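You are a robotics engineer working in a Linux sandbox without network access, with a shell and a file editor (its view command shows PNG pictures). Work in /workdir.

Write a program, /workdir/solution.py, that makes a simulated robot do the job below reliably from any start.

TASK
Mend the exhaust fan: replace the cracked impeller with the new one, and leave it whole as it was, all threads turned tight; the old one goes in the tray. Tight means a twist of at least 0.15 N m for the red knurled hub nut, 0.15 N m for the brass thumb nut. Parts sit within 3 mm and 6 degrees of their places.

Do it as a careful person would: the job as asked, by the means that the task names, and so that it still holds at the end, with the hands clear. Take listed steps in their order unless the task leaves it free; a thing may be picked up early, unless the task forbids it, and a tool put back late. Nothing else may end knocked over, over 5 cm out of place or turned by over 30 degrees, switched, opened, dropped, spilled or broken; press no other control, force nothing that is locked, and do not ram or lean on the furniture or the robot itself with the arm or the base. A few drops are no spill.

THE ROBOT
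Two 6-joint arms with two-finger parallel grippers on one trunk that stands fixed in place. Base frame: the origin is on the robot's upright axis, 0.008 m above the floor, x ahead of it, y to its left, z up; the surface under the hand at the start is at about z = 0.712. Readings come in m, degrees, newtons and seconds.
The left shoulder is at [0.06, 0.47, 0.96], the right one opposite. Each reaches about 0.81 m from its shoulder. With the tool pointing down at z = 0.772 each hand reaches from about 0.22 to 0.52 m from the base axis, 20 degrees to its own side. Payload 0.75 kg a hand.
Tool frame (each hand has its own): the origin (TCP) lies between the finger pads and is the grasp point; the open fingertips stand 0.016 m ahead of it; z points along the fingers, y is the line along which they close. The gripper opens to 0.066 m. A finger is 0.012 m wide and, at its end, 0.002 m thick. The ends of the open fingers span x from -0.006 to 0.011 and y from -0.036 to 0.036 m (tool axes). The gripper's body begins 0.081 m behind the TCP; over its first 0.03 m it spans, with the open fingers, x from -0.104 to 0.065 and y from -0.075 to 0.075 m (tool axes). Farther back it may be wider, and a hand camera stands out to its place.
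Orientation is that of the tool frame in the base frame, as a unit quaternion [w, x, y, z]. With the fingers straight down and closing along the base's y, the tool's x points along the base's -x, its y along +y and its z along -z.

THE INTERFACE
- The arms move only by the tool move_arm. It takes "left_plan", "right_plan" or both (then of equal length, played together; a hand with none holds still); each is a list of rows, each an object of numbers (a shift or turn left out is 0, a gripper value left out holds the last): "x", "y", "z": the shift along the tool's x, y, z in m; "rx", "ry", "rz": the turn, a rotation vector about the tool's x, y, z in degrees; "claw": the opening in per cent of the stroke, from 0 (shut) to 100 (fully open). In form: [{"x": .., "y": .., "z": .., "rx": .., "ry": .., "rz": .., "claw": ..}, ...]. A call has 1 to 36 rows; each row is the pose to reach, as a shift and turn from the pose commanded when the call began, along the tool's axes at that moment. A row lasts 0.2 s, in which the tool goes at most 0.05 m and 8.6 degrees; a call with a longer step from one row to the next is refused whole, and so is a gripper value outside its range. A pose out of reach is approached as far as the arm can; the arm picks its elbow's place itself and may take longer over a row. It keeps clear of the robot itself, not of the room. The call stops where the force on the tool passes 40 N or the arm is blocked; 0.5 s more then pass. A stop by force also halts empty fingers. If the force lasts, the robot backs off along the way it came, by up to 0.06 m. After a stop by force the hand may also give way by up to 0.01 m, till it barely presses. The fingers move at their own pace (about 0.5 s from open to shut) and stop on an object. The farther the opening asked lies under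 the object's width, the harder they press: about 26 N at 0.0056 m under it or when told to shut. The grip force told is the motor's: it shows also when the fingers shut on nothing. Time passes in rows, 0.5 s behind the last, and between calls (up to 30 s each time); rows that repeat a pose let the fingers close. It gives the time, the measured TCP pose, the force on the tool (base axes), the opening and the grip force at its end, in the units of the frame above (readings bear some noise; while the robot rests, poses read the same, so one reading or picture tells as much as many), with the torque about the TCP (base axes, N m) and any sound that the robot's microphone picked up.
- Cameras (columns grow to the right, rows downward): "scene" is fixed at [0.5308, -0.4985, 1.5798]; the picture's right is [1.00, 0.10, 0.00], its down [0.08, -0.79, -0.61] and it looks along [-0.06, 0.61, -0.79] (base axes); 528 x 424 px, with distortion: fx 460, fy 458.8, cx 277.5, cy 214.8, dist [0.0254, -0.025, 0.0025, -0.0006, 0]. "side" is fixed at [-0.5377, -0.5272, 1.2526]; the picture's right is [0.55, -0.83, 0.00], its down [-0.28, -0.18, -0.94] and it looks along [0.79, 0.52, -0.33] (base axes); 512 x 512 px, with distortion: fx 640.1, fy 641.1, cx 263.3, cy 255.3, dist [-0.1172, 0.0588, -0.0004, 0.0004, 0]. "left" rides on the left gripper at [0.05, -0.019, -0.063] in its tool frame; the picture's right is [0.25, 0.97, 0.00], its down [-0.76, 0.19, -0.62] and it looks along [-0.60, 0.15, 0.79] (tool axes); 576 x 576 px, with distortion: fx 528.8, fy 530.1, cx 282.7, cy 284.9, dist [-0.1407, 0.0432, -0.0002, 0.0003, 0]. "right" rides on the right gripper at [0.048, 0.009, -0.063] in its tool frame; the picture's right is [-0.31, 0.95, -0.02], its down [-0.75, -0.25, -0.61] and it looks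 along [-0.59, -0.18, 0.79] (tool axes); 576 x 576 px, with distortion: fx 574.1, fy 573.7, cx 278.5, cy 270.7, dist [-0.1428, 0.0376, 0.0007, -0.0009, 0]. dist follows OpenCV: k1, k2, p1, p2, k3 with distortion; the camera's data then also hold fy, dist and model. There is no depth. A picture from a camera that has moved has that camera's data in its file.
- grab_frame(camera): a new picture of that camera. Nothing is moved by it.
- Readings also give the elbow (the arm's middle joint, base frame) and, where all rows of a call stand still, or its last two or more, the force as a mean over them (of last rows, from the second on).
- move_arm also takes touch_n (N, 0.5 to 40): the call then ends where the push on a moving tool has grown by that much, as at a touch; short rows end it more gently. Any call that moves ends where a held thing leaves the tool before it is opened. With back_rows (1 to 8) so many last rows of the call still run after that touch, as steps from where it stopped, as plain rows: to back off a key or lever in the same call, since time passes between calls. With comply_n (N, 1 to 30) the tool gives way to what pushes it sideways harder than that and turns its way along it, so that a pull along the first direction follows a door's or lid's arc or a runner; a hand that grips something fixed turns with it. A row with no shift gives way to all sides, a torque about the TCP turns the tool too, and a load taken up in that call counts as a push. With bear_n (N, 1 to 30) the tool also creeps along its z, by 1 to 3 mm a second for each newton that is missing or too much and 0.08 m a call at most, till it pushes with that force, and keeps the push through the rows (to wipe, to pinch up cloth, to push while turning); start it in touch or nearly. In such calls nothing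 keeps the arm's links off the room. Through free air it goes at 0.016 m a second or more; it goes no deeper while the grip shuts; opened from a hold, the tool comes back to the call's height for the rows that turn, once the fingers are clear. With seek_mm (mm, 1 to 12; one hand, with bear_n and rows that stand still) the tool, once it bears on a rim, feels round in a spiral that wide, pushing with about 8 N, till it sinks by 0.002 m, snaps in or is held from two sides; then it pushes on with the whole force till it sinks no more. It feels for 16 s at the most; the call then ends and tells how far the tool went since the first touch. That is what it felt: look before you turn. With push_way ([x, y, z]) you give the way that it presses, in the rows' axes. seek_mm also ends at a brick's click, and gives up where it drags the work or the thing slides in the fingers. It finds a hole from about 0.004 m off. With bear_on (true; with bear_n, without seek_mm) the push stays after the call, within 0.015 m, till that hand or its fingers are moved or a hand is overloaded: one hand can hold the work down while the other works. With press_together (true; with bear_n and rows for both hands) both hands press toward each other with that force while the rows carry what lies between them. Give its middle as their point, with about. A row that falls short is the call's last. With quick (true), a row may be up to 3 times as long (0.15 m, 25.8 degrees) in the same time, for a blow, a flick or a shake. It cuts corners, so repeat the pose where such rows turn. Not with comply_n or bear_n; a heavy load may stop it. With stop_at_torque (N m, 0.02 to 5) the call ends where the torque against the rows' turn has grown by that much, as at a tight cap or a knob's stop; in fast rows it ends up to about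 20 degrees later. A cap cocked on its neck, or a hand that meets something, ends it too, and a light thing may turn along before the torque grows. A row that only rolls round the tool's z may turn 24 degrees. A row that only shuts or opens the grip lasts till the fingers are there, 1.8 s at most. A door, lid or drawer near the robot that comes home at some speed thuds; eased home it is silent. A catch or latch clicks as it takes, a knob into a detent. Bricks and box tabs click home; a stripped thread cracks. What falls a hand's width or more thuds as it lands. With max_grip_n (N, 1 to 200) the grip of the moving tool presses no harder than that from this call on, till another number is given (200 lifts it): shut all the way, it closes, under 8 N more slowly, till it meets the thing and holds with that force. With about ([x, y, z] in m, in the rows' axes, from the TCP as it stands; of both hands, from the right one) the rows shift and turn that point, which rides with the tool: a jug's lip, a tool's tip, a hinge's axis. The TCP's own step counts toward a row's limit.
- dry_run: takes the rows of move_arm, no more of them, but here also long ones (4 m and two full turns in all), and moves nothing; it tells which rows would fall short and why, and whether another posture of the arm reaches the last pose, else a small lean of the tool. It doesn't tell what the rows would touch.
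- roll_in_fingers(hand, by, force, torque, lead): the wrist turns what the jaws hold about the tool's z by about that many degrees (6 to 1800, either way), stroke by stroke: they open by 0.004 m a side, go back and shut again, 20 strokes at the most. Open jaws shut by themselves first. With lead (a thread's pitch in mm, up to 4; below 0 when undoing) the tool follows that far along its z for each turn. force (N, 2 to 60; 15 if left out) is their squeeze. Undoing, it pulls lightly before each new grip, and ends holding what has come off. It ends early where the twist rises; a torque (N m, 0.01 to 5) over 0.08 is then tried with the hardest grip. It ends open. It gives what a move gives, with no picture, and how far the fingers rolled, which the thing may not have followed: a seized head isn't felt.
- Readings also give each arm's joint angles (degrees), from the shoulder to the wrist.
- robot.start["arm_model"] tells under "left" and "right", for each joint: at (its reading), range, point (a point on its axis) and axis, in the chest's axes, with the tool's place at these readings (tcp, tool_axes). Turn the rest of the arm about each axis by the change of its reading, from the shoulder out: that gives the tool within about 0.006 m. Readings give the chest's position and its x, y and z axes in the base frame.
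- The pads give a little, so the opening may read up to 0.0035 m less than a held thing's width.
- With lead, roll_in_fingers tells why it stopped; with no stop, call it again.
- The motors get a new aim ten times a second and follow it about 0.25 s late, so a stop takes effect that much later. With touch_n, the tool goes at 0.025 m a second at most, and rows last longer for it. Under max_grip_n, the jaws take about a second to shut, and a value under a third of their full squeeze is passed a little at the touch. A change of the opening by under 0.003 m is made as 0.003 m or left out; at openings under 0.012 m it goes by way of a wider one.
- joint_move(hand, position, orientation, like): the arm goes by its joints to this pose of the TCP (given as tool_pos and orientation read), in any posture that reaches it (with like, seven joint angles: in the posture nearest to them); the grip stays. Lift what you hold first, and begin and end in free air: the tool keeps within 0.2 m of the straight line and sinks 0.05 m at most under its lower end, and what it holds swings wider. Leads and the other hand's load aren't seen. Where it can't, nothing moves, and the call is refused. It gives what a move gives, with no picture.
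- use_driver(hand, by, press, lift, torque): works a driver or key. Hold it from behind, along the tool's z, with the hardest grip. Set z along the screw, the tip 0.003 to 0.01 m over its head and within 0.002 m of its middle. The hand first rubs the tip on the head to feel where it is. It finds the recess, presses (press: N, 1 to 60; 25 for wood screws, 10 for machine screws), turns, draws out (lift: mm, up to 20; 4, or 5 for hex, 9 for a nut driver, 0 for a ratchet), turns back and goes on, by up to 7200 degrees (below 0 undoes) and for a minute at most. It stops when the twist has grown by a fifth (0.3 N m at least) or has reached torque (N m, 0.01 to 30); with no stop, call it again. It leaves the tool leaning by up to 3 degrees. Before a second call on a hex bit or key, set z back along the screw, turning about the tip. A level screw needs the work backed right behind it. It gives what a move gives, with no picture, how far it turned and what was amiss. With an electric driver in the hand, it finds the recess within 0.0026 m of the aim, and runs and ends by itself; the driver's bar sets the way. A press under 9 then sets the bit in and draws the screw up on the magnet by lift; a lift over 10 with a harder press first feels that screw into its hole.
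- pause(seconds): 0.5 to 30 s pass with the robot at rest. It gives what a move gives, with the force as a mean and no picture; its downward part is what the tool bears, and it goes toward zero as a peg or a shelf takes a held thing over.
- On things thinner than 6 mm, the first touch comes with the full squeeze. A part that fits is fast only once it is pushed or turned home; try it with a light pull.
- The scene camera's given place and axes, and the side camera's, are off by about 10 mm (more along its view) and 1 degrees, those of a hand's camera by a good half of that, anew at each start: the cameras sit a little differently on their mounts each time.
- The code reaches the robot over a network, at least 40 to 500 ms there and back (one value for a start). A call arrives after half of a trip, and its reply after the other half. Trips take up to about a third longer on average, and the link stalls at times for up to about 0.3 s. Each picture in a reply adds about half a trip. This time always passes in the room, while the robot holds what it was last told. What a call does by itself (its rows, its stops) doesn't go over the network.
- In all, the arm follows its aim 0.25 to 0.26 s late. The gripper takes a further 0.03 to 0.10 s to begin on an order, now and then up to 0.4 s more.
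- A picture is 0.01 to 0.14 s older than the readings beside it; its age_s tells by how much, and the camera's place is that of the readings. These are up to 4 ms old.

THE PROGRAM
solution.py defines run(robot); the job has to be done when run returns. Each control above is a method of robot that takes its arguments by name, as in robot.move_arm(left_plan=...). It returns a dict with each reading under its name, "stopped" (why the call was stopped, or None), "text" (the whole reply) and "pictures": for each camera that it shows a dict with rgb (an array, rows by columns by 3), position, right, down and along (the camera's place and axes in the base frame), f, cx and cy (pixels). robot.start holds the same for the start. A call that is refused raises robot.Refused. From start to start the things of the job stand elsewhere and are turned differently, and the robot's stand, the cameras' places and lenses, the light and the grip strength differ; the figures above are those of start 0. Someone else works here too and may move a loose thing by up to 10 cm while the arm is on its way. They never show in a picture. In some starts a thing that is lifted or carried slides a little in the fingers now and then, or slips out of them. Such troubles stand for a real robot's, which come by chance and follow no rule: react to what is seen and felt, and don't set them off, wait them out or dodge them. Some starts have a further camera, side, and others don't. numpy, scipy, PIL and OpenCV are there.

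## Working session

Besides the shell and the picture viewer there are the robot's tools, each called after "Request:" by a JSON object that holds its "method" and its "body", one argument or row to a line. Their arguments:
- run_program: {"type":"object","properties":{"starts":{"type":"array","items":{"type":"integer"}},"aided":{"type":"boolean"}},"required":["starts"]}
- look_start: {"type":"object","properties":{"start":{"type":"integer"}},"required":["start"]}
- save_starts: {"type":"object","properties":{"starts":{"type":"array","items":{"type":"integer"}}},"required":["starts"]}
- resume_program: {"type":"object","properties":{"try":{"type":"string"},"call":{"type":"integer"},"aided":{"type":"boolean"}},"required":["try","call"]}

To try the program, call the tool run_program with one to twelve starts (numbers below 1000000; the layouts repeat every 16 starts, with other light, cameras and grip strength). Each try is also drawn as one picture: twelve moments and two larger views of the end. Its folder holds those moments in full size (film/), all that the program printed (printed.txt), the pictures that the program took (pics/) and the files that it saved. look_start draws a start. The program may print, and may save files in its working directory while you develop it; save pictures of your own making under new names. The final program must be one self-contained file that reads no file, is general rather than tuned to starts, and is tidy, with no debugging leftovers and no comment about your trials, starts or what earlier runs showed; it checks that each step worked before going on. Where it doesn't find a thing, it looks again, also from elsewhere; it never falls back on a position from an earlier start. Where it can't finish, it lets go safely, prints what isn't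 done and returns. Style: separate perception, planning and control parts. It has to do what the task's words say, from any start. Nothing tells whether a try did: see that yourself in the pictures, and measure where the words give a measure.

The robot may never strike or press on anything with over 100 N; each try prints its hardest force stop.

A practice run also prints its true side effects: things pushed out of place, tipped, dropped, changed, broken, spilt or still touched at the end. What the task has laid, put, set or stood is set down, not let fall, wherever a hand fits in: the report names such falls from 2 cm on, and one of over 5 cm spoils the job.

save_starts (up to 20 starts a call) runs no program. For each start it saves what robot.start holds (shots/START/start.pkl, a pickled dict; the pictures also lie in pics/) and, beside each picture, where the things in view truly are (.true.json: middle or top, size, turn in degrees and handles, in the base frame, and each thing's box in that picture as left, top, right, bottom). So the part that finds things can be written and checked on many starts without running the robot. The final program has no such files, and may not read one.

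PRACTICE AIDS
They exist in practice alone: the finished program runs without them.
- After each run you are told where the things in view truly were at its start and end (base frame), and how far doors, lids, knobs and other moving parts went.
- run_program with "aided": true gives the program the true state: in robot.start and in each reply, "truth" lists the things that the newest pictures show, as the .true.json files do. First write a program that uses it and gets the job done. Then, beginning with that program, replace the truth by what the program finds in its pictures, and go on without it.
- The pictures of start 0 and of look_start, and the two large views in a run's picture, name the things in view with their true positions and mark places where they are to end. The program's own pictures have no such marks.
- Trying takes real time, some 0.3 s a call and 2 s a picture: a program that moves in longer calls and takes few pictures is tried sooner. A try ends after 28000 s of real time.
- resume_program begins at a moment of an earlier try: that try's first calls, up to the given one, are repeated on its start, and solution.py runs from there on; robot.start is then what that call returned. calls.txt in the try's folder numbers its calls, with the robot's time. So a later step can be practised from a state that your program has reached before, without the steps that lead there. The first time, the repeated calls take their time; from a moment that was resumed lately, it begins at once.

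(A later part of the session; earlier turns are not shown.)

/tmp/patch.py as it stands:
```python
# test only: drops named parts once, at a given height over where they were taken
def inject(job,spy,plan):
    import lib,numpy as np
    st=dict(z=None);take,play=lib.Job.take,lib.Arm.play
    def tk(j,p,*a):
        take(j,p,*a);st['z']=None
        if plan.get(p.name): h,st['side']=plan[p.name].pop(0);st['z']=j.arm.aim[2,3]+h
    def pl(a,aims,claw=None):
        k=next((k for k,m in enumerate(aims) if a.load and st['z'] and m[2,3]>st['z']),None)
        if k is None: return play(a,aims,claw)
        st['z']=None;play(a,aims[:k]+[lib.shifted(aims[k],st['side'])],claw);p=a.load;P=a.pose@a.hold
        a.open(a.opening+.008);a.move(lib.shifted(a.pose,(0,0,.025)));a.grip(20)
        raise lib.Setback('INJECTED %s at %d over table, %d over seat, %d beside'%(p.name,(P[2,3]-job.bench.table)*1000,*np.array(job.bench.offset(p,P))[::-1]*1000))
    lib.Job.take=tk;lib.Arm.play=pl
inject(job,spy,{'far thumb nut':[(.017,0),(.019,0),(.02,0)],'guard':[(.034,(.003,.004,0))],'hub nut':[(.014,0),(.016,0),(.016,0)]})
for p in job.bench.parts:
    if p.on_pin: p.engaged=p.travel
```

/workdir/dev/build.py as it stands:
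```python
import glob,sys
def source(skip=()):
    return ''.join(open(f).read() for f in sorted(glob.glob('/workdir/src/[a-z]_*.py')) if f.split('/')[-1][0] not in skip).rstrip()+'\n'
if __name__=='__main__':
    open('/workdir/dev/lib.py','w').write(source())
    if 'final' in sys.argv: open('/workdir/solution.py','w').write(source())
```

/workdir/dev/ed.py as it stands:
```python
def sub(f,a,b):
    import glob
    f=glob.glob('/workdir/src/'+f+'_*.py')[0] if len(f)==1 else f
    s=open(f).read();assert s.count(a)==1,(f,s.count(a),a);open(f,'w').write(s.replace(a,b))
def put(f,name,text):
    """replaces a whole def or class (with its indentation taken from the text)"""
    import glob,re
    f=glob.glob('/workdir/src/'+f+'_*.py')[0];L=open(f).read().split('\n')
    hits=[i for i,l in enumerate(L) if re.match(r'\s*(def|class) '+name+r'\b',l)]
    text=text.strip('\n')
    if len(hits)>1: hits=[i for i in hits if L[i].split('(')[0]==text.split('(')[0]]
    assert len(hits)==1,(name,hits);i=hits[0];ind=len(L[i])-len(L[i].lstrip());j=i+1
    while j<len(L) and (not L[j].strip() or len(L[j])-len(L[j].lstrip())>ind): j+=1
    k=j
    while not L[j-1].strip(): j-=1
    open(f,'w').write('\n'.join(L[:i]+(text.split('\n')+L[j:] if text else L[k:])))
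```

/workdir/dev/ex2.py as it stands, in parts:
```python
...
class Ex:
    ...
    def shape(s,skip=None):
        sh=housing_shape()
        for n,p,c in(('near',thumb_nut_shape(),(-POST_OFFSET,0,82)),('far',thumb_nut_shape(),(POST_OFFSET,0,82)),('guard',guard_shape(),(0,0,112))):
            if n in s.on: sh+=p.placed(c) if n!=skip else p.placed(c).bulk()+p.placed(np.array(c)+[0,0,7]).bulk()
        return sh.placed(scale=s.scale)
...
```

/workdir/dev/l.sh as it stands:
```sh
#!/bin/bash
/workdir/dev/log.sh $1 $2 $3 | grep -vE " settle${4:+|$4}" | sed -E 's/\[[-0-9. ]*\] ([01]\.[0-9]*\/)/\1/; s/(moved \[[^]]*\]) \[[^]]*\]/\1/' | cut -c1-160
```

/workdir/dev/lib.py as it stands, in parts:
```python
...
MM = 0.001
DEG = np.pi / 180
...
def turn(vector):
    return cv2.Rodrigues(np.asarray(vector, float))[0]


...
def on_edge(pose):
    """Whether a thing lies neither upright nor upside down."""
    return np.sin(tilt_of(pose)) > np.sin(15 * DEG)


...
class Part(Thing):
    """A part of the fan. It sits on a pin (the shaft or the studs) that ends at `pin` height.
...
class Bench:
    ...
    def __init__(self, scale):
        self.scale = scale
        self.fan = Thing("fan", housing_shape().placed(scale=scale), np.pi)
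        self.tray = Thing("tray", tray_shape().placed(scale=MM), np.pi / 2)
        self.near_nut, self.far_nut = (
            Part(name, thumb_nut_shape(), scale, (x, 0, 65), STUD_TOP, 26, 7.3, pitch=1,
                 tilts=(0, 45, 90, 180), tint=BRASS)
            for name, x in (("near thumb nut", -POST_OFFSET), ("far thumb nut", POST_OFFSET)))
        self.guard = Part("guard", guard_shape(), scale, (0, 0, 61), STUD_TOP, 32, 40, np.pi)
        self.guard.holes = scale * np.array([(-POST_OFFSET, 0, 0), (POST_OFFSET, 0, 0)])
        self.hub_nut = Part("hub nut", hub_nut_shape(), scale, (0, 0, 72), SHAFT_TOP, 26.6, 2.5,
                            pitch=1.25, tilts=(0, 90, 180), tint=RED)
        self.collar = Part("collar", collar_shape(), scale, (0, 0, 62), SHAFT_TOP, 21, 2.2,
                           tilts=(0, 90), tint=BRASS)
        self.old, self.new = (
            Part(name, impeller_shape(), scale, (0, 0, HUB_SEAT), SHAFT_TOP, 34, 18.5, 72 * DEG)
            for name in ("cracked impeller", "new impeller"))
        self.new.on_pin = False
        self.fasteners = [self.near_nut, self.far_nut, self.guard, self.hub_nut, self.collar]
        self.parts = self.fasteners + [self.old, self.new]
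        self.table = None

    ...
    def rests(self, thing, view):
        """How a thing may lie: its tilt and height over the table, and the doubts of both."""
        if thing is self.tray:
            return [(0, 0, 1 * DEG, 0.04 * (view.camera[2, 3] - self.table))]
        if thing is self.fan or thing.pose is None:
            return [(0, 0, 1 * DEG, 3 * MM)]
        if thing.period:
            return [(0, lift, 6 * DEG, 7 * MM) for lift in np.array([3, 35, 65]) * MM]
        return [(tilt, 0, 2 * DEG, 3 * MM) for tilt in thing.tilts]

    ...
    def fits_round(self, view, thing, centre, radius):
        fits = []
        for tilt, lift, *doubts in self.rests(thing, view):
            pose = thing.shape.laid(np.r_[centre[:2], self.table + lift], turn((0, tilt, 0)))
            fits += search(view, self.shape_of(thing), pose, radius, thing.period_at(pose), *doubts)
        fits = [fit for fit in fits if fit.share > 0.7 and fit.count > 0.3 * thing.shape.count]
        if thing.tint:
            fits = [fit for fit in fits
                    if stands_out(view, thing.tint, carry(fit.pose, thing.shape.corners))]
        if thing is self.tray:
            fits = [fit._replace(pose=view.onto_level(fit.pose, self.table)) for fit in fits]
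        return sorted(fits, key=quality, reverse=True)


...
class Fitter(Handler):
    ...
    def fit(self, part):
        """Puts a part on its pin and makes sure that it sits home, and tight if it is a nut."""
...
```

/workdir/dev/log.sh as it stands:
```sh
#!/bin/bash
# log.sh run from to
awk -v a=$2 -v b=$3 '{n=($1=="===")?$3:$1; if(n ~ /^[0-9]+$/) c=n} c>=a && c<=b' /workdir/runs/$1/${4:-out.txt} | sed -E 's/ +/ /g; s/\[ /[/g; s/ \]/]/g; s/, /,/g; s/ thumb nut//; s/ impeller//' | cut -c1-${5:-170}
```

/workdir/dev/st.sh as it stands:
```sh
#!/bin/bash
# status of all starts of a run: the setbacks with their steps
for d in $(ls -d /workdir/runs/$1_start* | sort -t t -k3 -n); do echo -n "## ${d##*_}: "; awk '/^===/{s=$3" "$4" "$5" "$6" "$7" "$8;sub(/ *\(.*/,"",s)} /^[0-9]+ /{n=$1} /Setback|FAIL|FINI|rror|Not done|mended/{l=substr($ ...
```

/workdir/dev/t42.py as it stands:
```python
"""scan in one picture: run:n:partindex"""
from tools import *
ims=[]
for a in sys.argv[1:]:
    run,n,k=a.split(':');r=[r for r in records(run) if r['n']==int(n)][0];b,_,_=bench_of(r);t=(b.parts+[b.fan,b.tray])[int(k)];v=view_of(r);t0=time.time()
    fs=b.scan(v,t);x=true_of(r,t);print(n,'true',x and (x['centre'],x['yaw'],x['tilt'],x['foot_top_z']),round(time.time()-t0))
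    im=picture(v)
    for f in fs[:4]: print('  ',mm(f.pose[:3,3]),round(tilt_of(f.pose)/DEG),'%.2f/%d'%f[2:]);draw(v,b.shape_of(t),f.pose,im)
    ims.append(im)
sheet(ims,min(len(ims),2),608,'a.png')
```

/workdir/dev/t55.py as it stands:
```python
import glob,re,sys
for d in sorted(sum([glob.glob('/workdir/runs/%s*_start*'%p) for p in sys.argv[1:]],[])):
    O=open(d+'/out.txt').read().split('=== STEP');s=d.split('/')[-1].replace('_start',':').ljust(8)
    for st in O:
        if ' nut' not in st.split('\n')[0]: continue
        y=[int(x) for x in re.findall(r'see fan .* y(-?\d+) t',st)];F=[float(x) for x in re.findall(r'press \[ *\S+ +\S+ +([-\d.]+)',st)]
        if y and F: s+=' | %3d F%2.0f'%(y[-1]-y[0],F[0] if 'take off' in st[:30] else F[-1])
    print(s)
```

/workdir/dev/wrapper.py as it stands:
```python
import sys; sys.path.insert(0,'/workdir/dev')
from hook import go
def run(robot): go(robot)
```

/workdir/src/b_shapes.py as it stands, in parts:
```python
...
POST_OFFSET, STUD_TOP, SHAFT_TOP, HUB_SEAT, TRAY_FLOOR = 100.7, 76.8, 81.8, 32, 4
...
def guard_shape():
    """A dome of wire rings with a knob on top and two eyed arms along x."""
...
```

```bash
cd /workdir && python - <<'E'
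import sys;sys.path.insert(0,'dev')
from ed import *
sub('c','''            return [(0, lift, 6 * DEG, 7 * MM) for lift in np.array([3, 35, 65]) * MM]
''','''            return ([(tilt, 3 * MM, 10 * DEG, 7 * MM) for tilt in thing.tilts]
                    + [(0, lift, 10 * DEG, 7 * MM) for lift in (35 * MM, 65 * MM)])
''')
sub('c','turn((0, tilt, 0)))','turn((tilt, 0, 0)))')
sub('c','''        fits = [fit for fit in fits if fit.share > 0.7 and fit.count > 0.3 * thing.shape.count]
''','''        fits = [fit for fit in fits if fit.share > (0.62 if fit.count > 140 else 0.7)
                and fit.count > 0.3 * thing.shape.count]
''')
sub('c','''        self.guard = Part("guard", guard_shape(), scale, (0, 0, 61), STUD_TOP, 32, 40, np.pi)
''','''        self.guard = Part("guard", guard_shape(), scale, (0, 0, 61), STUD_TOP, 32, 40, np.pi,
                          tilts=(0, 44))
''')
sub('a','np.sin(15 * DEG)','np.sin(9 * DEG)')
E
python dev/build.py; cd dev; python t42.py 037_start69:309:2 037_start69:411:2 037_start69:413:2; grep -n "def laid" -A5 ../src/b_shapes.py
```

```text
309 true ([0.487, 0.268, 0.807], -49.0, 15, [0.767, 0.847]) 11
   [478.7 267.6 784.7] 14 0.69/159
411 true ([0.525, 0.28, 0.776], -56.0, 46, [0.696, 0.856]) 14
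   [498.1 277.5 766.5] 48 0.71/203
   [498.8 276.7 766. ] 48 0.70/198
   [504.6 275.9 758. ] 46 0.69/189
   [791.4 -76.1 741.1] 43 0.63/189
413 true ([0.525, 0.28, 0.776], -56.0, 46, [0.696, 0.856]) 15
   [506.7 277.6 757.4] 46 0.78/199
   [507.5 277.9 756.7] 46 0.76/195
   [509.4 279.9 754.1] 46 0.73/185
   [506.7 277.8 757.2] 46 0.72/186
52:    def laid(self, position, rotation):
53-        """The pose in which the shape, turned that way, lies on a level surface at a position."""
54-        corners = self.corners @ rotation.T
55-        return pose_of(position - np.r_[corners.mean(0)[:2], corners[:, 2].min()], rotation)
56-
57-    def placed(self, shift=(0, 0, 0), yaw=0.0, scale=1.0):
```

```bash
cd /workdir && sed -i 's/(0.62 if fit.count > 140/(0.65 if fit.count > 140/' src/c_perception.py && python dev/build.py && rm /tmp/patch.py && cp dev/wrapper.py solution.py && cat > dev/s.sh <<'E'
#!/bin/bash
/workdir/dev/st.sh $1 | sed -E 's/ over table.*beside\././; s/INJECTED/INJ/g; s/stopped in row [0-9]* \((left|right) hand\): //g; s/; the commanded pose is no[a-z ]*//g' | tr -d '\n' | sed 's/## /\n/g; s/ *\[[0-9]* slide the fan back\] @[0-9]* FINISHED/ OK/g'; echo
E
chmod +x dev/s.sh
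```

```text
(no output)
```

Request:
{"method": "run_program", "body": {
  "starts": [80,82,83,85,87,90,92,93,95,66,71,74],
  "aided": true
}}

```text
start 80: the program ran to its end; ended at 1463 s after 784 calls; force stops 0; side effects: none; picture: runs/038_start80/film.png
truly, at the start (base frame, m): new impeller middle [0.441, 0.078, 0.727], turned 40.0 degrees; brass collar middle [0.526, 0.205, 0.778], turned -118.0 degrees; wire guard middle [0.526, 0.205, 0.798], turned -73.0 degrees; red knurled hub nut middle [0.526, 0.205, 0.793], turned -118.0 degrees; brass thumb nut middle [0.497, 0.299, 0.785], turned -118.0 degrees; brass thumb nut middle [0.556, 0.11, 0.785], turned -118.0 degrees; cracked impeller middle [0.525, 0.202, 0.759], turned -118.0 degrees; fan scrap top [0.387, -0.118, 0.716], turned -81.0 degrees; green exhaust fan middle [0.526, 0.205, 0.753], turned -118.0 degrees; tray middle [0.387, -0.118, 0.722], turned -81.0 degrees; batten holder middle [0.579, -0.122, 0.733], turned -103.0 degrees
truly, at the end (base frame, m): new impeller middle [0.527, 0.208, 0.759], turned 26.0 degrees; brass collar middle [0.524, 0.206, 0.778], turned -117.0 degrees; wire guard middle [0.524, 0.206, 0.798], turned -73.0 degrees; red knurled hub nut middle [0.523, 0.206, 0.793], turned -166.0 degrees; brass thumb nut middle [0.494, 0.301, 0.785], turned 27.0 degrees; brass thumb nut middle [0.553, 0.112, 0.785], turned 115.0 degrees; cracked impeller middle [0.385, -0.122, 0.731], turned -113.0 degrees; fan scrap top [0.387, -0.118, 0.716], turned -81.0 degrees; lead's lamp holder middle [0.511, -0.362, 0.729], turned 114.0 degrees; lamp holder push bar middle [0.511, -0.365, 0.729], slid to -0.003 (shut -0.003, open 0.003); holder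 box middle [0.555, -0.504, 0.746], turned -103.0 degrees; fan plate box middle [0.551, -0.628, 0.769], turned -52.0 degrees; screw box middle [0.555, -0.259, 0.731], turned -97.0 degrees; white cable coil middle [0.548, -0.631, 0.734], turned -102.0 degrees; green exhaust fan middle [0.523, 0.206, 0.753], turned -118.0 degrees; white carrier bag middle [0.65, -0.59, 0.777]
truly, parts that move: lamp holder push bar slides from -3 (shut) to 3 (open) mm: -3 at the start, -3 to -3 on the way, -3 at the end

start 82: the program ran to its end; ended at 1500 s after 856 calls; force stops 0; side effects: none; picture: runs/038_start82/film.png
truly, at the start (base frame, m): new impeller middle [0.456, 0.018, 0.74], turned 78.0 degrees; brass collar middle [0.518, 0.178, 0.789], turned -106.0 degrees; wire guard middle [0.518, 0.178, 0.808], turned -61.0 degrees; red knurled hub nut middle [0.518, 0.178, 0.803], turned -106.0 degrees; brass thumb nut middle [0.471, 0.261, 0.795], turned -106.0 degrees; brass thumb nut middle [0.564, 0.096, 0.795], turned -106.0 degrees; cracked impeller middle [0.517, 0.175, 0.77], turned -106.0 degrees; fan scrap top [0.426, -0.207, 0.73], turned -99.0 degrees; green exhaust fan middle [0.518, 0.178, 0.765], turned -106.0 degrees; tray middle [0.426, -0.207, 0.736], turned -99.0 degrees
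truly, at the end (base frame, m): new impeller middle [0.513, 0.181, 0.77], turned 110.0 degrees; wire guard middle [0.514, 0.178, 0.808], turned -61.0 degrees; red knurled hub nut middle [0.514, 0.179, 0.803], turned -89.0 degrees; brass thumb nut middle [0.467, 0.261, 0.795], turned 59.0 degrees; brass thumb nut middle [0.561, 0.096, 0.795], turned -153.0 degrees; cracked impeller middle [0.425, -0.209, 0.744], turned -121.0 degrees; fan scrap top [0.426, -0.207, 0.73], turned -99.0 degrees; tray middle [0.426, -0.207, 0.736], turned -99.0 degrees; lead's lamp holder middle [0.61, -0.453, 0.743], turned 119.0 degrees; lamp holder push bar middle [0.611, -0.456, 0.742], slid to -0.003 (shut -0.003, open 0.003); screw box middle [0.607, -0.313, 0.744], turned -90.0 degrees; green exhaust fan middle [0.514, 0.179, 0.765], turned -106.0 degrees; holder box middle [0.637, -0.556, 0.758], turned -95.0 degrees; batten holder middle [0.605, -0.242, 0.746], turned -95.0 degrees; see-through carrier bag middle [0.632, -0.229, 0.785]
truly, parts that move: lamp holder push bar slides from -3 (shut) to 3 (open) mm: -3 at the start, -3 to -3 on the way, -3 at the end

start 83: the program ran to its end; ended at 1483 s after 875 calls; force stops 0; side effects: none; picture: runs/038_start83/film.png
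truly, at the start (base frame, m): new impeller middle [0.344, 0.008, 0.732], turned -30.0 degrees; brass collar middle [0.454, 0.201, 0.782], turned -100.0 degrees; wire guard middle [0.454, 0.201, 0.801], turned -55.0 degrees; red knurled hub nut middle [0.454, 0.201, 0.796], turned -100.0 degrees; brass thumb nut middle [0.399, 0.28, 0.788], turned -100.0 degrees; brass thumb nut middle [0.51, 0.122, 0.788], turned -100.0 degrees; cracked impeller middle [0.454, 0.198, 0.763], turned -100.0 degrees; fan scrap top [0.34, -0.151, 0.721], turned -89.0 degrees; tray middle [0.34, -0.151, 0.727], turned -89.0 degrees; green exhaust fan middle [0.454, 0.201, 0.757], turned -100.0 degrees; batten holder middle [0.533, -0.163, 0.738], turned -101.0 degrees; see-through carrier bag middle [0.545, -0.22, 0.775]; wide yellow tape roll middle [0.589, -0.105, 0.746], turned -101.0 degrees; batten holder middle [0.518, -0.231, 0.738], turned -101.0 degrees; ceiling rose middle [0.609, -0.223, 0.772], turned -101.0 degrees; screw box middle [0.513, -0.302, 0.734], turned -95.0 degrees
truly, at the end (base frame, m): new impeller middle [0.441, 0.203, 0.763], turned -24.0 degrees; brass collar middle [0.438, 0.204, 0.782], turned -104.0 degrees; wire guard middle [0.439, 0.204, 0.801], turned -51.0 degrees; red knurled hub nut middle [0.438, 0.204, 0.796], turned -31.0 degrees; brass thumb nut middle [0.377, 0.279, 0.788], turned 138.0 degrees; brass thumb nut middle [0.499, 0.129, 0.788], turned -76.0 degrees; cracked impeller middle [0.339, -0.148, 0.736], turned -111.0 degrees; fan scrap top [0.34, -0.151, 0.721], turned -89.0 degrees; lead's lamp holder middle [0.486, -0.443, 0.734], turned 125.0 degrees; lamp holder push bar middle [0.487, -0.446, 0.734], slid to -0.003 (shut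 -0.003, open 0.003); holder box middle [0.521, -0.545, 0.751], turned -99.0 degrees; screw box middle [0.513, -0.302, 0.734], turned -95.0 degrees; green exhaust fan middle [0.438, 0.204, 0.757], turned -96.0 degrees; batten holder middle [0.518, -0.231, 0.738], turned -101.0 degrees; fan plate box middle [0.519, -0.67, 0.774], turned -52.0 degrees; see-through carrier bag middle [0.545, -0.22, 0.775]
truly, parts that move: lamp holder push bar slides from -3 (shut) to 3 (open) mm: -3 at the start, -3 to -3 on the way, -3 at the end

start 85: the program ran to its end; ended at 1574 s after 849 calls; force stops 0; side effects: none; picture: runs/038_start85/film.png
truly, at the start (base frame, m): new impeller middle [0.439, -0.144, 0.726], turned -39.0 degrees; brass collar middle [0.482, 0.26, 0.776], turned -94.0 degrees; wire guard middle [0.482, 0.26, 0.794], turned -49.0 degrees; red knurled hub nut middle [0.482, 0.26, 0.79], turned -94.0 degrees; brass thumb nut middle [0.419, 0.333, 0.782], turned -94.0 degrees; brass thumb nut middle [0.544, 0.186, 0.782], turned -94.0 degrees; cracked impeller middle [0.481, 0.256, 0.756], turned -94.0 degrees; fan scrap top [0.442, 0.047, 0.715], turned -74.0 degrees; green exhaust fan middle [0.482, 0.26, 0.751], turned -94.0 degrees; tray middle [0.442, 0.047, 0.721], turned -74.0 degrees
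truly, at the end (base frame, m): new impeller middle [0.472, 0.265, 0.756], turned -21.0 degrees; brass collar middle [0.469, 0.266, 0.776], turned -97.0 degrees; wire guard middle [0.469, 0.266, 0.794], turned -48.0 degrees; red knurled hub nut middle [0.468, 0.266, 0.79], turned -147.0 degrees; brass thumb nut middle [0.404, 0.338, 0.782], turned 126.0 degrees; brass thumb nut middle [0.533, 0.194, 0.782], turned -51.0 degrees; cracked impeller middle [0.44, 0.047, 0.73], turned -109.0 degrees; fan scrap top [0.442, 0.047, 0.715], turned -74.0 degrees; green exhaust fan middle [0.468, 0.266, 0.751], turned -93.0 degrees; lead's lamp holder middle [0.617, -0.354, 0.728], turned 143.0 degrees; lamp holder push bar middle [0.619, -0.356, 0.728], slid to -0.003 (shut -0.003, open 0.003); holder box middle [0.673, -0.461, 0.745], turned -90.0 degrees
truly, parts that move: lamp holder push bar slides from -3 (shut) to 3 (open) mm: -3 at the start, -3 to -3 on the way, -3 at the end

start 87: the program ran to its end; ended at 1313 s after 642 calls; force stops 0; side effects: none; picture: runs/038_start87/film.png
truly, at the start (base frame, m): new impeller middle [0.298, -0.027, 0.724], turned 65.0 degrees; wire guard middle [0.36, 0.172, 0.792], turned -38.0 degrees; red knurled hub nut middle [0.36, 0.172, 0.787], turned -83.0 degrees; brass thumb nut middle [0.285, 0.23, 0.779], turned -83.0 degrees; brass thumb nut middle [0.434, 0.114, 0.779], turned -83.0 degrees; cracked impeller middle [0.36, 0.169, 0.754], turned -83.0 degrees; fan scrap top [0.234, -0.183, 0.715], turned -117.0 degrees; wide yellow tape roll middle [0.494, -0.097, 0.739], turned -97.0 degrees; green exhaust fan middle [0.36, 0.172, 0.749], turned -83.0 degrees; batten holder middle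 [0.442, -0.159, 0.731], turned -97.0 degrees; see-through carrier bag middle [0.459, -0.215, 0.769]; tray middle [0.234, -0.183, 0.721], turned -117.0 degrees; ceiling rose middle [0.522, -0.213, 0.765], turned -97.0 degrees; batten holder middle [0.432, -0.228, 0.731], turned -97.0 degrees; ceiling rose middle [0.548, -0.147, 0.727], turned -97.0 degrees; junction box middle [0.528, -0.217, 0.73], turned -117.0 degrees
truly, at the end (base frame, m): new impeller middle [0.388, 0.374, 0.724], turned 139.0 degrees; brass collar middle [0.455, 0.181, 0.715], turned -58.0 degrees; wire guard middle [0.478, 0.459, 0.733], turned -59.0 degrees; red knurled hub nut middle [0.425, 0.303, 0.72], turned 177.0 degrees; brass thumb nut middle [0.265, 0.22, 0.722], turned -14.0 degrees; brass thumb nut middle [0.451, 0.245, 0.718], turned 93.0 degrees; cracked impeller middle [0.603, 0.4, 0.724], turned 4.0 degrees; fan scrap top [0.234, -0.183, 0.715], turned -117.0 degrees; lead's lamp holder middle [0.421, -0.425, 0.727], turned 112.0 degrees; lamp holder push bar middle [0.422, -0.428, 0.727], slid to -0.003 (shut -0.003, open 0.003); holder box middle [0.456, -0.543, 0.742], turned -97.0 degrees; screw box middle [0.431, -0.299, 0.727], turned -92.0 degrees; green lead middle [0.594, -0.415, 0.766]; drill bit box middle [0.561, -0.4, 0.734], turned -97.0 degrees; see-through carrier bag middle [0.459, -0.215, 0.769]; fan plate box middle [0.463, -0.666, 0.767], turned -47.0 degrees
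truly, parts that move: lamp holder push bar slides from -3 (shut) to 3 (open) mm: -3 at the start, -3 to -3 on the way, -3 at the end

start 90: the program ran to its end; ended at 1662 s after 808 calls; force stops 0; side effects: none; picture: runs/038_start90/film.png
truly, at the start (base frame, m): new impeller middle [0.277, -0.03, 0.745], turned -116.0 degrees; brass collar middle [0.389, 0.168, 0.796], turned -98.0 degrees; wire guard middle [0.389, 0.168, 0.815], turned -53.0 degrees; red knurled hub nut middle [0.389, 0.168, 0.81], turned -98.0 degrees; brass thumb nut middle [0.329, 0.246, 0.802], turned -98.0 degrees; brass thumb nut middle [0.449, 0.09, 0.802], turned -98.0 degrees; cracked impeller middle [0.389, 0.165, 0.776], turned -98.0 degrees; fan scrap top [0.264, -0.193, 0.734], turned -97.0 degrees; green exhaust fan middle [0.389, 0.168, 0.77], turned -98.0 degrees; tray middle [0.264, -0.193, 0.739], turned -97.0 degrees; see-through carrier bag middle [0.469, -0.227, 0.788]; batten holder middle [0.456, -0.17, 0.75], turned -101.0 degrees; wide yellow tape roll middle [0.512, -0.113, 0.76], turned -102.0 degrees; exhaust fan leaflet middle [0.773, 0.172, 0.862], turned -114.0 degrees; batten holder middle [0.44, -0.238, 0.75], turned -101.0 degrees; ceiling rose middle [0.532, -0.23, 0.786], turned -101.0 degrees
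truly, at the end (base frame, m): new impeller middle [0.383, 0.17, 0.776], turned -99.0 degrees; brass collar middle [0.384, 0.173, 0.796], turned -102.0 degrees; wire guard middle [0.383, 0.173, 0.815], turned -52.0 degrees; red knurled hub nut middle [0.383, 0.173, 0.81], turned 113.0 degrees; brass thumb nut middle [0.322, 0.251, 0.802], turned 110.0 degrees; brass thumb nut middle [0.444, 0.095, 0.802], turned -95.0 degrees; cracked impeller middle [0.264, -0.194, 0.748], turned -102.0 degrees; fan scrap top [0.264, -0.193, 0.734], turned -97.0 degrees; lead's lamp holder middle [0.466, -0.412, 0.747], turned 93.0 degrees; lamp holder push bar middle [0.466, -0.415, 0.746], slid to -0.003 (shut -0.003, open 0.003); holder box middle [0.441, -0.554, 0.761], turned -101.0 degrees; screw box middle [0.435, -0.309, 0.747], turned -96.0 degrees; green lead middle [0.585, -0.43, 0.784]; drill bit box middle [0.556, -0.419, 0.754], turned -101.0 degrees; see-through carrier bag middle [0.469, -0.227, 0.788]; batten holder middle [0.44, -0.238, 0.75], turned -101.0 degrees
truly, parts that move: lamp holder push bar slides from -3 (shut) to 3 (open) mm: -3 at the start, -3 to -3 on the way, -3 at the end

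start 92: the program ran to its end; ended at 1582 s after 877 calls; force stops 0; side effects: none; picture: runs/038_start92/film.png
truly, at the start (base frame, m): new impeller middle [0.35, 0.071, 0.727], turned 52.0 degrees; wire guard middle [0.389, 0.25, 0.795], turned -37.0 degrees; red knurled hub nut middle [0.389, 0.25, 0.79], turned -82.0 degrees; brass thumb nut middle [0.312, 0.308, 0.782], turned -82.0 degrees; brass thumb nut middle [0.466, 0.192, 0.782], turned -82.0 degrees; cracked impeller middle [0.389, 0.247, 0.757], turned -82.0 degrees; fan scrap top [0.377, -0.1, 0.716], turned -104.0 degrees; tray middle [0.377, -0.1, 0.722], turned -104.0 degrees; green exhaust fan middle [0.389, 0.25, 0.751], turned -82.0 degrees; batten holder middle [0.549, -0.048, 0.733], turned -88.0 degrees; see-through carrier bag middle [0.575, -0.1, 0.771]; wide yellow tape roll middle [0.59, 0.021, 0.743], turned -88.0 degrees; batten holder middle [0.55, -0.117, 0.733], turned -88.0 degrees; exhaust fan leaflet middle [0.712, 0.334, 0.845], turned -103.0 degrees; ceiling rose middle [0.637, -0.088, 0.766], turned -88.0 degrees; screw box middle [0.561, -0.188, 0.731], turned -83.0 degrees
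truly, at the end (base frame, m): new impeller middle [0.386, 0.256, 0.757], turned 61.0 degrees; wire guard middle [0.385, 0.253, 0.795], turned -37.0 degrees; red knurled hub nut middle [0.384, 0.253, 0.791], turned 147.0 degrees; brass thumb nut middle [0.308, 0.311, 0.782], turned 125.0 degrees; brass thumb nut middle [0.461, 0.196, 0.782], turned -93.0 degrees; cracked impeller middle [0.379, -0.108, 0.73], turned -116.0 degrees; fan scrap top [0.377, -0.1, 0.716], turned -104.0 degrees; green exhaust fan middle [0.384, 0.253, 0.751], turned -82.0 degrees; lead's lamp holder middle [0.54, -0.334, 0.729], turned 138.0 degrees; lamp holder push bar middle [0.542, -0.337, 0.729], slid to -0.003 (shut -0.003, open 0.003); holder box middle [0.625, -0.424, 0.744], turned -88.0 degrees; fan plate box middle [0.65, -0.549, 0.768], turned -41.0 degrees; exhaust fan leaflet middle [0.712, 0.334, 0.845], turned -103.0 degrees; screw box middle [0.561, -0.188, 0.731], turned -83.0 degrees; white cable coil middle [0.652, -0.551, 0.733], turned -89.0 degrees
truly, parts that move: lamp holder push bar slides from -3 (shut) to 3 (open) mm: -3 at the start, -3 to -3 on the way, -3 at the end

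start 93: the program ran to its end; ended at 1713 s after 850 calls; force stops 0; side effects: none; picture: runs/038_start93/film.png
truly, at the start (base frame, m): new impeller middle [0.414, 0.111, 0.731], turned -83.0 degrees; brass collar middle [0.457, 0.3, 0.78], turned -73.0 degrees; wire guard middle [0.457, 0.3, 0.798], turned -28.0 degrees; red knurled hub nut middle [0.457, 0.3, 0.794], turned -73.0 degrees; brass thumb nut middle [0.373, 0.344, 0.786], turned -73.0 degrees; brass thumb nut middle [0.54, 0.255, 0.786], turned -73.0 degrees; cracked impeller middle [0.458, 0.297, 0.761], turned -73.0 degrees; fan scrap top [0.441, -0.054, 0.721], turned -85.0 degrees; tray middle [0.441, -0.054, 0.727], turned -85.0 degrees; green exhaust fan middle [0.457, 0.3, 0.755], turned -73.0 degrees; batten holder middle [0.616, -0.011, 0.737], turned -84.0 degrees; see-through carrier bag middle [0.644, -0.062, 0.775]; batten holder middle [0.621, -0.08, 0.737], turned -84.0 degrees; wide yellow tape roll middle [0.652, 0.061, 0.747], turned -84.0 degrees; screw box middle [0.638, -0.15, 0.735], turned -79.0 degrees
truly, at the end (base frame, m): new impeller middle [0.442, 0.292, 0.761], turned -76.0 degrees; brass collar middle [0.441, 0.295, 0.78], turned -75.0 degrees; wire guard middle [0.441, 0.295, 0.798], turned -29.0 degrees; red knurled hub nut middle [0.441, 0.295, 0.794], turned 27.0 degrees; brass thumb nut middle [0.359, 0.341, 0.786], turned -173.0 degrees; brass thumb nut middle [0.524, 0.249, 0.786], turned -95.0 degrees; cracked impeller middle [0.444, -0.055, 0.735], turned 34.0 degrees; fan scrap top [0.441, -0.054, 0.721], turned -85.0 degrees; green exhaust fan middle [0.441, 0.295, 0.755], turned -74.0 degrees; exhaust fan leaflet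 middle [0.712, 0.463, 0.849], turned -85.0 degrees

start 95: the program ran to its end; ended at 1523 s after 858 calls; force stops 0; side effects: none; picture: runs/038_start95/film.png
truly, at the start (base frame, m): new impeller middle [0.278, -0.241, 0.738], turned -153.0 degrees; brass collar middle [0.438, 0.153, 0.789], turned -91.0 degrees; wire guard middle [0.438, 0.153, 0.808], turned -46.0 degrees; red knurled hub nut middle [0.438, 0.153, 0.803], turned -91.0 degrees; brass thumb nut middle [0.37, 0.223, 0.795], turned -91.0 degrees; brass thumb nut middle [0.506, 0.084, 0.795], turned -91.0 degrees; cracked impeller middle [0.438, 0.15, 0.769], turned -91.0 degrees; fan scrap top [0.382, -0.05, 0.728], turned -81.0 degrees; tray middle [0.382, -0.05, 0.733], turned -81.0 degrees; green exhaust fan middle [0.438, 0.153, 0.764], turned -91.0 degrees; batten holder middle [0.513, -0.216, 0.745], turned -102.0 degrees; wide yellow tape roll middle [0.569, -0.158, 0.754], turned -102.0 degrees; see-through carrier bag middle [0.525, -0.272, 0.781]; batten holder middle [0.497, -0.283, 0.745], turned -102.0 degrees; ceiling rose middle [0.589, -0.276, 0.776], turned -102.0 degrees; ceiling rose middle [0.619, -0.211, 0.739], turned -101.0 degrees
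truly, at the end (base frame, m): new impeller middle [0.431, 0.154, 0.769], turned -163.0 degrees; brass collar middle [0.434, 0.155, 0.789], turned -97.0 degrees; wire guard middle [0.435, 0.155, 0.808], turned -46.0 degrees; red knurled hub nut middle [0.434, 0.156, 0.803], turned -126.0 degrees; brass thumb nut middle [0.366, 0.225, 0.795], turned 0.0 degrees; brass thumb nut middle [0.501, 0.086, 0.795], turned -160.0 degrees; cracked impeller middle [0.384, -0.052, 0.742], turned -107.0 degrees; fan scrap top [0.382, -0.05, 0.728], turned -81.0 degrees; lead's lamp holder middle [0.46, -0.453, 0.741], turned 140.0 degrees; lamp holder push bar middle [0.462, -0.456, 0.74], slid to -0.003 (shut -0.003, open 0.003); screw box middle [0.491, -0.354, 0.741], turned -97.0 degrees; holder box middle [0.496, -0.599, 0.759], turned -102.0 degrees; batten holder middle [0.497, -0.283, 0.745], turned -102.0 degrees; see-through carrier bag middle [0.525, -0.272, 0.781]; ceiling rose middle [0.589, -0.276, 0.776], turned -102.0 degrees; drill bit box middle [0.612, -0.465, 0.748], turned -102.0 degrees
truly, parts that move: lamp holder push bar slides from -3 (shut) to 3 (open) mm: -3 at the start, -3 to -3 on the way, -3 at the end

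start 66: the program ran to its end; ended at 1988 s after 916 calls; force stops 0; side effects: none; picture: runs/038_start66/film.png
truly, at the start (base frame, m): new impeller middle [0.456, 0.018, 0.74], turned 78.0 degrees; brass collar middle [0.518, 0.178, 0.789], turned -106.0 degrees; wire guard middle [0.518, 0.178, 0.808], turned -61.0 degrees; red knurled hub nut middle [0.518, 0.178, 0.803], turned -106.0 degrees; brass thumb nut middle [0.471, 0.261, 0.795], turned -106.0 degrees; brass thumb nut middle [0.564, 0.096, 0.795], turned -106.0 degrees; cracked impeller middle [0.517, 0.175, 0.77], turned -106.0 degrees; fan scrap top [0.426, -0.207, 0.73], turned -99.0 degrees; green exhaust fan middle [0.518, 0.178, 0.765], turned -106.0 degrees; tray middle [0.426, -0.207, 0.736], turned -99.0 degrees; batten holder middle [0.613, -0.173, 0.746], turned -95.0 degrees; see-through carrier bag middle [0.632, -0.229, 0.785]; wide yellow tape roll middle [0.664, -0.11, 0.757], turned -95.0 degrees; batten holder middle [0.605, -0.242, 0.746], turned -95.0 degrees; screw box middle [0.607, -0.313, 0.744], turned -90.0 degrees; ceiling rose middle [0.695, -0.225, 0.78], turned -95.0 degrees
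truly, at the end (base frame, m): new impeller middle [0.513, 0.182, 0.77], turned 114.0 degrees; wire guard middle [0.515, 0.179, 0.808], turned -60.0 degrees; red knurled hub nut middle [0.514, 0.179, 0.803], turned -107.0 degrees; brass thumb nut middle [0.466, 0.26, 0.795], turned -31.0 degrees; brass thumb nut middle [0.562, 0.097, 0.795], turned -163.0 degrees; cracked impeller middle [0.421, -0.202, 0.744], turned -123.0 degrees; fan scrap top [0.426, -0.207, 0.73], turned -99.0 degrees; tray middle [0.426, -0.207, 0.736], turned -99.0 degrees; lead's lamp holder middle [0.61, -0.453, 0.743], turned 119.0 degrees; lamp holder push bar middle [0.611, -0.456, 0.742], slid to -0.003 (shut -0.003, open 0.003); screw box middle [0.607, -0.313, 0.744], turned -90.0 degrees; green exhaust fan middle [0.514, 0.179, 0.765], turned -104.0 degrees; holder box middle [0.637, -0.556, 0.758], turned -95.0 degrees; batten holder middle [0.605, -0.242, 0.746], turned -95.0 degrees; see-through carrier bag middle [0.632, -0.229, 0.785]
truly, parts that move: lamp holder push bar slides from -3 (shut) to 3 (open) mm: -3 at the start, -3 to -3 on the way, -3 at the end

start 71: the program ran to its end; ended at 1521 s after 905 calls; force stops 0; side effects: none; picture: runs/038_start71/film.png
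truly, at the start (base frame, m): new impeller middle [0.298, -0.027, 0.724], turned 65.0 degrees; brass collar middle [0.36, 0.172, 0.773], turned -83.0 degrees; wire guard middle [0.36, 0.172, 0.792], turned -38.0 degrees; red knurled hub nut middle [0.36, 0.172, 0.787], turned -83.0 degrees; brass thumb nut middle [0.285, 0.23, 0.779], turned -83.0 degrees; brass thumb nut middle [0.434, 0.114, 0.779], turned -83.0 degrees; cracked impeller middle [0.36, 0.169, 0.754], turned -83.0 degrees; fan scrap top [0.234, -0.183, 0.715], turned -117.0 degrees; wide yellow tape roll middle [0.494, -0.097, 0.739], turned -97.0 degrees; see-through carrier bag middle [0.459, -0.215, 0.769]; batten holder middle [0.442, -0.159, 0.731], turned -97.0 degrees; tray middle [0.234, -0.183, 0.721], turned -117.0 degrees; ceiling rose middle [0.522, -0.213, 0.765], turned -97.0 degrees; batten holder middle [0.432, -0.228, 0.731], turned -97.0 degrees; ceiling rose middle [0.548, -0.147, 0.727], turned -97.0 degrees; green exhaust fan middle [0.36, 0.172, 0.749], turned -83.0 degrees
truly, at the end (base frame, m): new impeller middle [0.354, 0.176, 0.754], turned 132.0 degrees; brass collar middle [0.356, 0.174, 0.773], turned -77.0 degrees; wire guard middle [0.357, 0.174, 0.792], turned -38.0 degrees; red knurled hub nut middle [0.356, 0.175, 0.787], turned 22.0 degrees; brass thumb nut middle [0.281, 0.232, 0.779], turned -69.0 degrees; brass thumb nut middle [0.431, 0.117, 0.779], turned 106.0 degrees; cracked impeller middle [0.235, -0.179, 0.729], turned 165.0 degrees; fan scrap top [0.234, -0.183, 0.715], turned -117.0 degrees; lead's lamp holder middle [0.421, -0.425, 0.727], turned 112.0 degrees; lamp holder push bar middle [0.422, -0.428, 0.727], slid to -0.003 (shut -0.003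, open 0.003); holder box middle [0.456, -0.543, 0.742], turned -97.0 degrees; screw box middle [0.431, -0.299, 0.727], turned -92.0 degrees; green lead middle [0.594, -0.415, 0.766]; drill bit box middle [0.561, -0.4, 0.734], turned -97.0 degrees; see-through carrier bag middle [0.459, -0.215, 0.769]; batten holder middle [0.432, -0.228, 0.731], turned -97.0 degrees
truly, parts that move: lamp holder push bar slides from -3 (shut) to 3 (open) mm: -3 at the start, -3 to -3 on the way, -3 at the end

start 74: the program ran to its end; ended at 1452 s after 834 calls; force stops 0; side effects: none; picture: runs/038_start74/film.png
truly, at the start (base frame, m): new impeller middle [0.277, -0.03, 0.745], turned -116.0 degrees; brass collar middle [0.389, 0.168, 0.796], turned -98.0 degrees; wire guard middle [0.389, 0.168, 0.815], turned -53.0 degrees; red knurled hub nut middle [0.389, 0.168, 0.81], turned -98.0 degrees; brass thumb nut middle [0.329, 0.246, 0.802], turned -98.0 degrees; brass thumb nut middle [0.449, 0.089, 0.802], turned -98.0 degrees; cracked impeller middle [0.389, 0.165, 0.776], turned -98.0 degrees; fan scrap top [0.264, -0.193, 0.734], turned -97.0 degrees; tray middle [0.264, -0.193, 0.739], turned -97.0 degrees; batten holder middle [0.456, -0.17, 0.75], turned -101.0 degrees; see-through carrier bag middle [0.469, -0.227, 0.788]; wide yellow tape roll middle [0.512, -0.113, 0.76], turned -102.0 degrees; batten holder middle [0.44, -0.238, 0.75], turned -101.0 degrees; green exhaust fan middle [0.389, 0.168, 0.77], turned -98.0 degrees; ceiling rose middle [0.532, -0.23, 0.786], turned -101.0 degrees; screw box middle [0.434, -0.309, 0.747], turned -96.0 degrees
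truly, at the end (base frame, m): new impeller middle [0.384, 0.166, 0.776], turned -104.0 degrees; brass collar middle [0.385, 0.17, 0.796], turned -113.0 degrees; wire guard middle [0.385, 0.169, 0.815], turned -53.0 degrees; red knurled hub nut middle [0.384, 0.17, 0.81], turned 110.0 degrees; brass thumb nut middle [0.325, 0.248, 0.802], turned 137.0 degrees; brass thumb nut middle [0.444, 0.091, 0.802], turned -104.0 degrees; cracked impeller middle [0.263, -0.195, 0.748], turned -107.0 degrees; fan scrap top [0.264, -0.193, 0.734], turned -97.0 degrees; lead's lamp holder middle [0.466, -0.412, 0.747], turned 92.0 degrees; lamp holder push bar middle [0.466, -0.415, 0.746], slid to -0.003 (shut -0.003, open 0.003); holder box middle [0.441, -0.554, 0.761], turned -101.0 degrees; screw box middle [0.434, -0.309, 0.747], turned -96.0 degrees; green lead middle [0.585, -0.43, 0.784]; drill bit box middle [0.556, -0.419, 0.754], turned -101.0 degrees; see-through carrier bag middle [0.469, -0.227, 0.788]; batten holder middle [0.44, -0.238, 0.75], turned -101.0 degrees
truly, parts that move: lamp holder push bar slides from -3 (shut) to 3 (open) mm: -3 at the start, -3 to -3 on the way, -3 at the end
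```

```bash
cd /workdir && dev/s.sh 038; python dev/t55.py 038; grep -h "tightened" runs/038*/out.txt | sed -E 's/.*with ([0-9.]+).*/\1/' | sort | tr '\n' ' '
```

```text
start66: OK
start71:   [382 lay the cracked impeller in] @391 the held thing left the tool OK
start74: OK
start80: OK
start82:   [575 fit the guard] @578 the guard is not where it was. OK
start83: OK
start85:   [713 fit the near thumb nut] @723 the held thing left the tool OK
start87:   [78 take off the near thumb] @156 the near thumb nut does not come off its pin.  [362 take off the collar] @369 the fingers missed the collar.  [423 fit the new impeller] @438 the fan is not where it was.+++++++ @630 FAILED fit the new impeller
start90: OK
start92:   [588 fit the far thumb nut] @619 the far thumb nut sits askew in the fingers. OK
start93: OK
start95:   [401 lay the cracked impeller in] @410 the cracked impeller is not where it was. OK
038:66   |   1 F14 |  -1 F17 |  12 F13 |  -1 F 4 |  -1 F 9 |   3 F12
038:71   |   0 F14 |   0 F14 |   7 F12 |  -1 F 6 |   0 F 5 |  -3 F10
038:74   |   1 F12 |   0 F12 |   0 F13 |  -1 F 7 |  -1 F10 |   0 F10
038:80   |  -1 F14 |   0 F14 |   0 F13 |  -1 F 6 |   0 F 6 |   0 F 9
038:82   |   1 F16 |   1 F16 |   0 F13 |  -1 F 7 |  -2 F11 |   3 F 8
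038:83   |   1 F15 |   1 F15 |   1 F13 |  -1 F 6 |   1 F 7 |   1 F 6
038:85   |   1 F13 |   1 F15 |  -1 F13 |   0 F 6 |  -1 F10 |   1 F 9
038:87   |   9 F12 |  -3 F15 |   1 F16
038:90   |   1 F15 |   0 F14 |   1 F11 |   0 F 6 |   0 F 7 |  -1 F 9
038:92   |   0 F13 |   0 F12 |   0 F14 |   1 F 4 |  -1 F 3 |   1 F15
038:93   |   1 F12 |  -3 F14 |   1 F11 |   0 F 6 |   0 F 3 |   0 F14
038:95   |   0 F14 |   0 F14 |   0 F13 |   0 F 6 |   0 F 3 |   0 F 8
0.28 0.28 0.28 0.28 0.28 0.29 0.29 0.29 0.29 0.29 0.29 0.29 0.29 0.30 0.30 0.30 0.30 0.30 0.31 0.31 0.31 0.32 0.32 0.32 0.32 0.32 0.32 0.33 0.34 0.34 0.34 0.35 0.36 
```

```bash
cd /workdir; dev/l.sh 038_start87 0 185 | grep -vE "scan|mount" | cut -c1-105 | awk '!(/ cal / && $3<8 && $1<40)'
```

```text
=== STEP 0 find the things (0s)
61 cal 1 0.82/455 size 0.958 [358.4 158.1 688.8] [-0.1 0.5 0.5 1.2 0.8 0.2] misfit 0.0 [0.941]
61 cal 2 0.79/300 size 0.940 [349.2 166.5 696.2] [-0. 0.6 0.3 1. 0.9 -1.6] misfit 0.1 [0.941]
61 cal 3 0.90/310 size 0.900 [341.9 176. 718.2] [0.1 -2.8 3.4 1.5 1. 0.] misfit 1.0 [0.941]
61 cal 4 0.81/296 size 0.890 [339.2 179.5 724.4] [0. -3.6 4. 1.6 1.1 0.2] misfit 0.9 [0.941]
61 cal 5 0.88/199 size 0.898 [341.4 177.7 715.8] [-0. -2.6 3.9 1.6 0.2 -0.4] misfit 1.1 [0.941]
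61 cal 6 0.88/445 size 0.900 [341.4 176.9 717.2] [0. -2.7 3.6 1.6 0.6 -0.4] misfit 1.2 [0.941]
61 cal 7 0.90/450 size 0.900 [341.4 176.9 717.2] [0. -2.7 3.6 1.6 0.6 -0.4] misfit 1.1 [0.941]
61 cal 8 0.82/411 size 0.904 [343.1 175.6 712.9] [0. -2.1 3.3 1.5 0.2 -0.7] misfit 1.2 [0.941]
=== STEP 62 get the right hand's bearings (271s)
71 cal 1 0.78/331 size 0.960 [343.1 175.6 712.9] [0.9 0.7 0.4 1. -0.2 -3.9] misfit 0.1 [0.941]
73 cal 2 0.76/380 size 0.960 [343.1 175.6 712.9] [0.8 0.3 0.9 0.6 0.1 -3.5] misfit 0.7 [0.941]
75 cal 3 0.78/321 size 0.960 [343.1 175.6 712.9] [0.6 -0.4 1.5 0.7 -0. -3.5] misfit 0.9 [0.941]
=== STEP 77 bring the fan within reach (307s)
=== STEP 78 take off the near (308s)
78 pull_off l near
78 approach l near -48
80 see fan [-1.6 4.1 -3.2] 0.89/404 T[360,172,710] y-83 t0
82 see near [-0.1 0.5 0.5] 0.91/70 T[285,230,771] y-83 t0 rise 0.54
84 see near [-0.1 0.2 -0.] 0.88/68 T[285,230,771] y-83 t0 rise 0.52
84 unscrew l near
86 see near [-4.5 -0.4 -0.3] 0.86/66 T[285,230,771] y-83 t0 rise 0.26
89 press [-1.8 2.6 11.7]
98 see near [-4.6 -2.2 0.7] 0.91/70 T[281,228,772] y-132 t0 rise 0.96
106 see near [-3. -3.4 0.7] 0.93/62 T[278,224,773] y-177 t0 rise 1.68
112 see near [-4. -2.9 0.7] 0.87/60 T[274,221,774] y137 t0 rise 2.40
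118 see near [-2.8 -2.5 0.9] 0.86/63 T[271,219,775] y91 t0 rise 3.30
124 see near [-3. -1.2 0.8] 0.89/67 T[267,217,775] y46 t0 rise 4.09
130 see near [-1.4 -0.5 0.5] 0.88/68 T[266,217,776] y0 t0 rise 4.61
136 see near [-2.8 -3.4 0.7] 0.86/60 T[263,213,777] y-44 t0 rise 5.31
142 see near [-2.5 -1.5 0.5] 0.93/68 T[261,211,777] y-90 t0 rise 5.76
149 see near [-0.6 0.2 0.1] 0.90/69 T[260,212,777] y-121 t0 rise 5.87
149 take l near 140
154 moved [1.1 0.9 0.1] F [1.6 -0.2 -1.4]
155 held [3. 0.1 0.] 0.95/56 w21.9 F[1.6 -0.2 -1.4] T[260,213,792] y80 t0
155 see fan [5. 5.5 -0.] 0.36/81 T[341,168,710] y-74 t0
156 moved [1.8 0.6 5.4] F [-1.6 2.7 8.9]
Setback: the near does not come off its pin.
156 withdraw l
156 let_go l
161 find l near
163 see fan [9.2 12.3 -1.6] 0.81/234 T[341,168,710] y-74 t0
=== STEP 168 take off the far (608s)
168 pull_off l far
168 approach l far -45
170 see fan [8.5 -3.6 6.] 0.88/127 T[341,168,710] y-74 t0
172 see far [0.8 -0.7 -0.6] 0.95/73 T[424,123,771] y-73 t0 rise -0.59
174 see far [0.4 0.2 -0.7] 0.90/69 T[424,123,771] y-73 t0 rise -1.31
174 unscrew l far
176 see far [-4.4 -0.7 -0.] 0.90/69 T[424,123,771] y-73 t0 rise -1.36
179 press [-3. 3.4 14.6]
```

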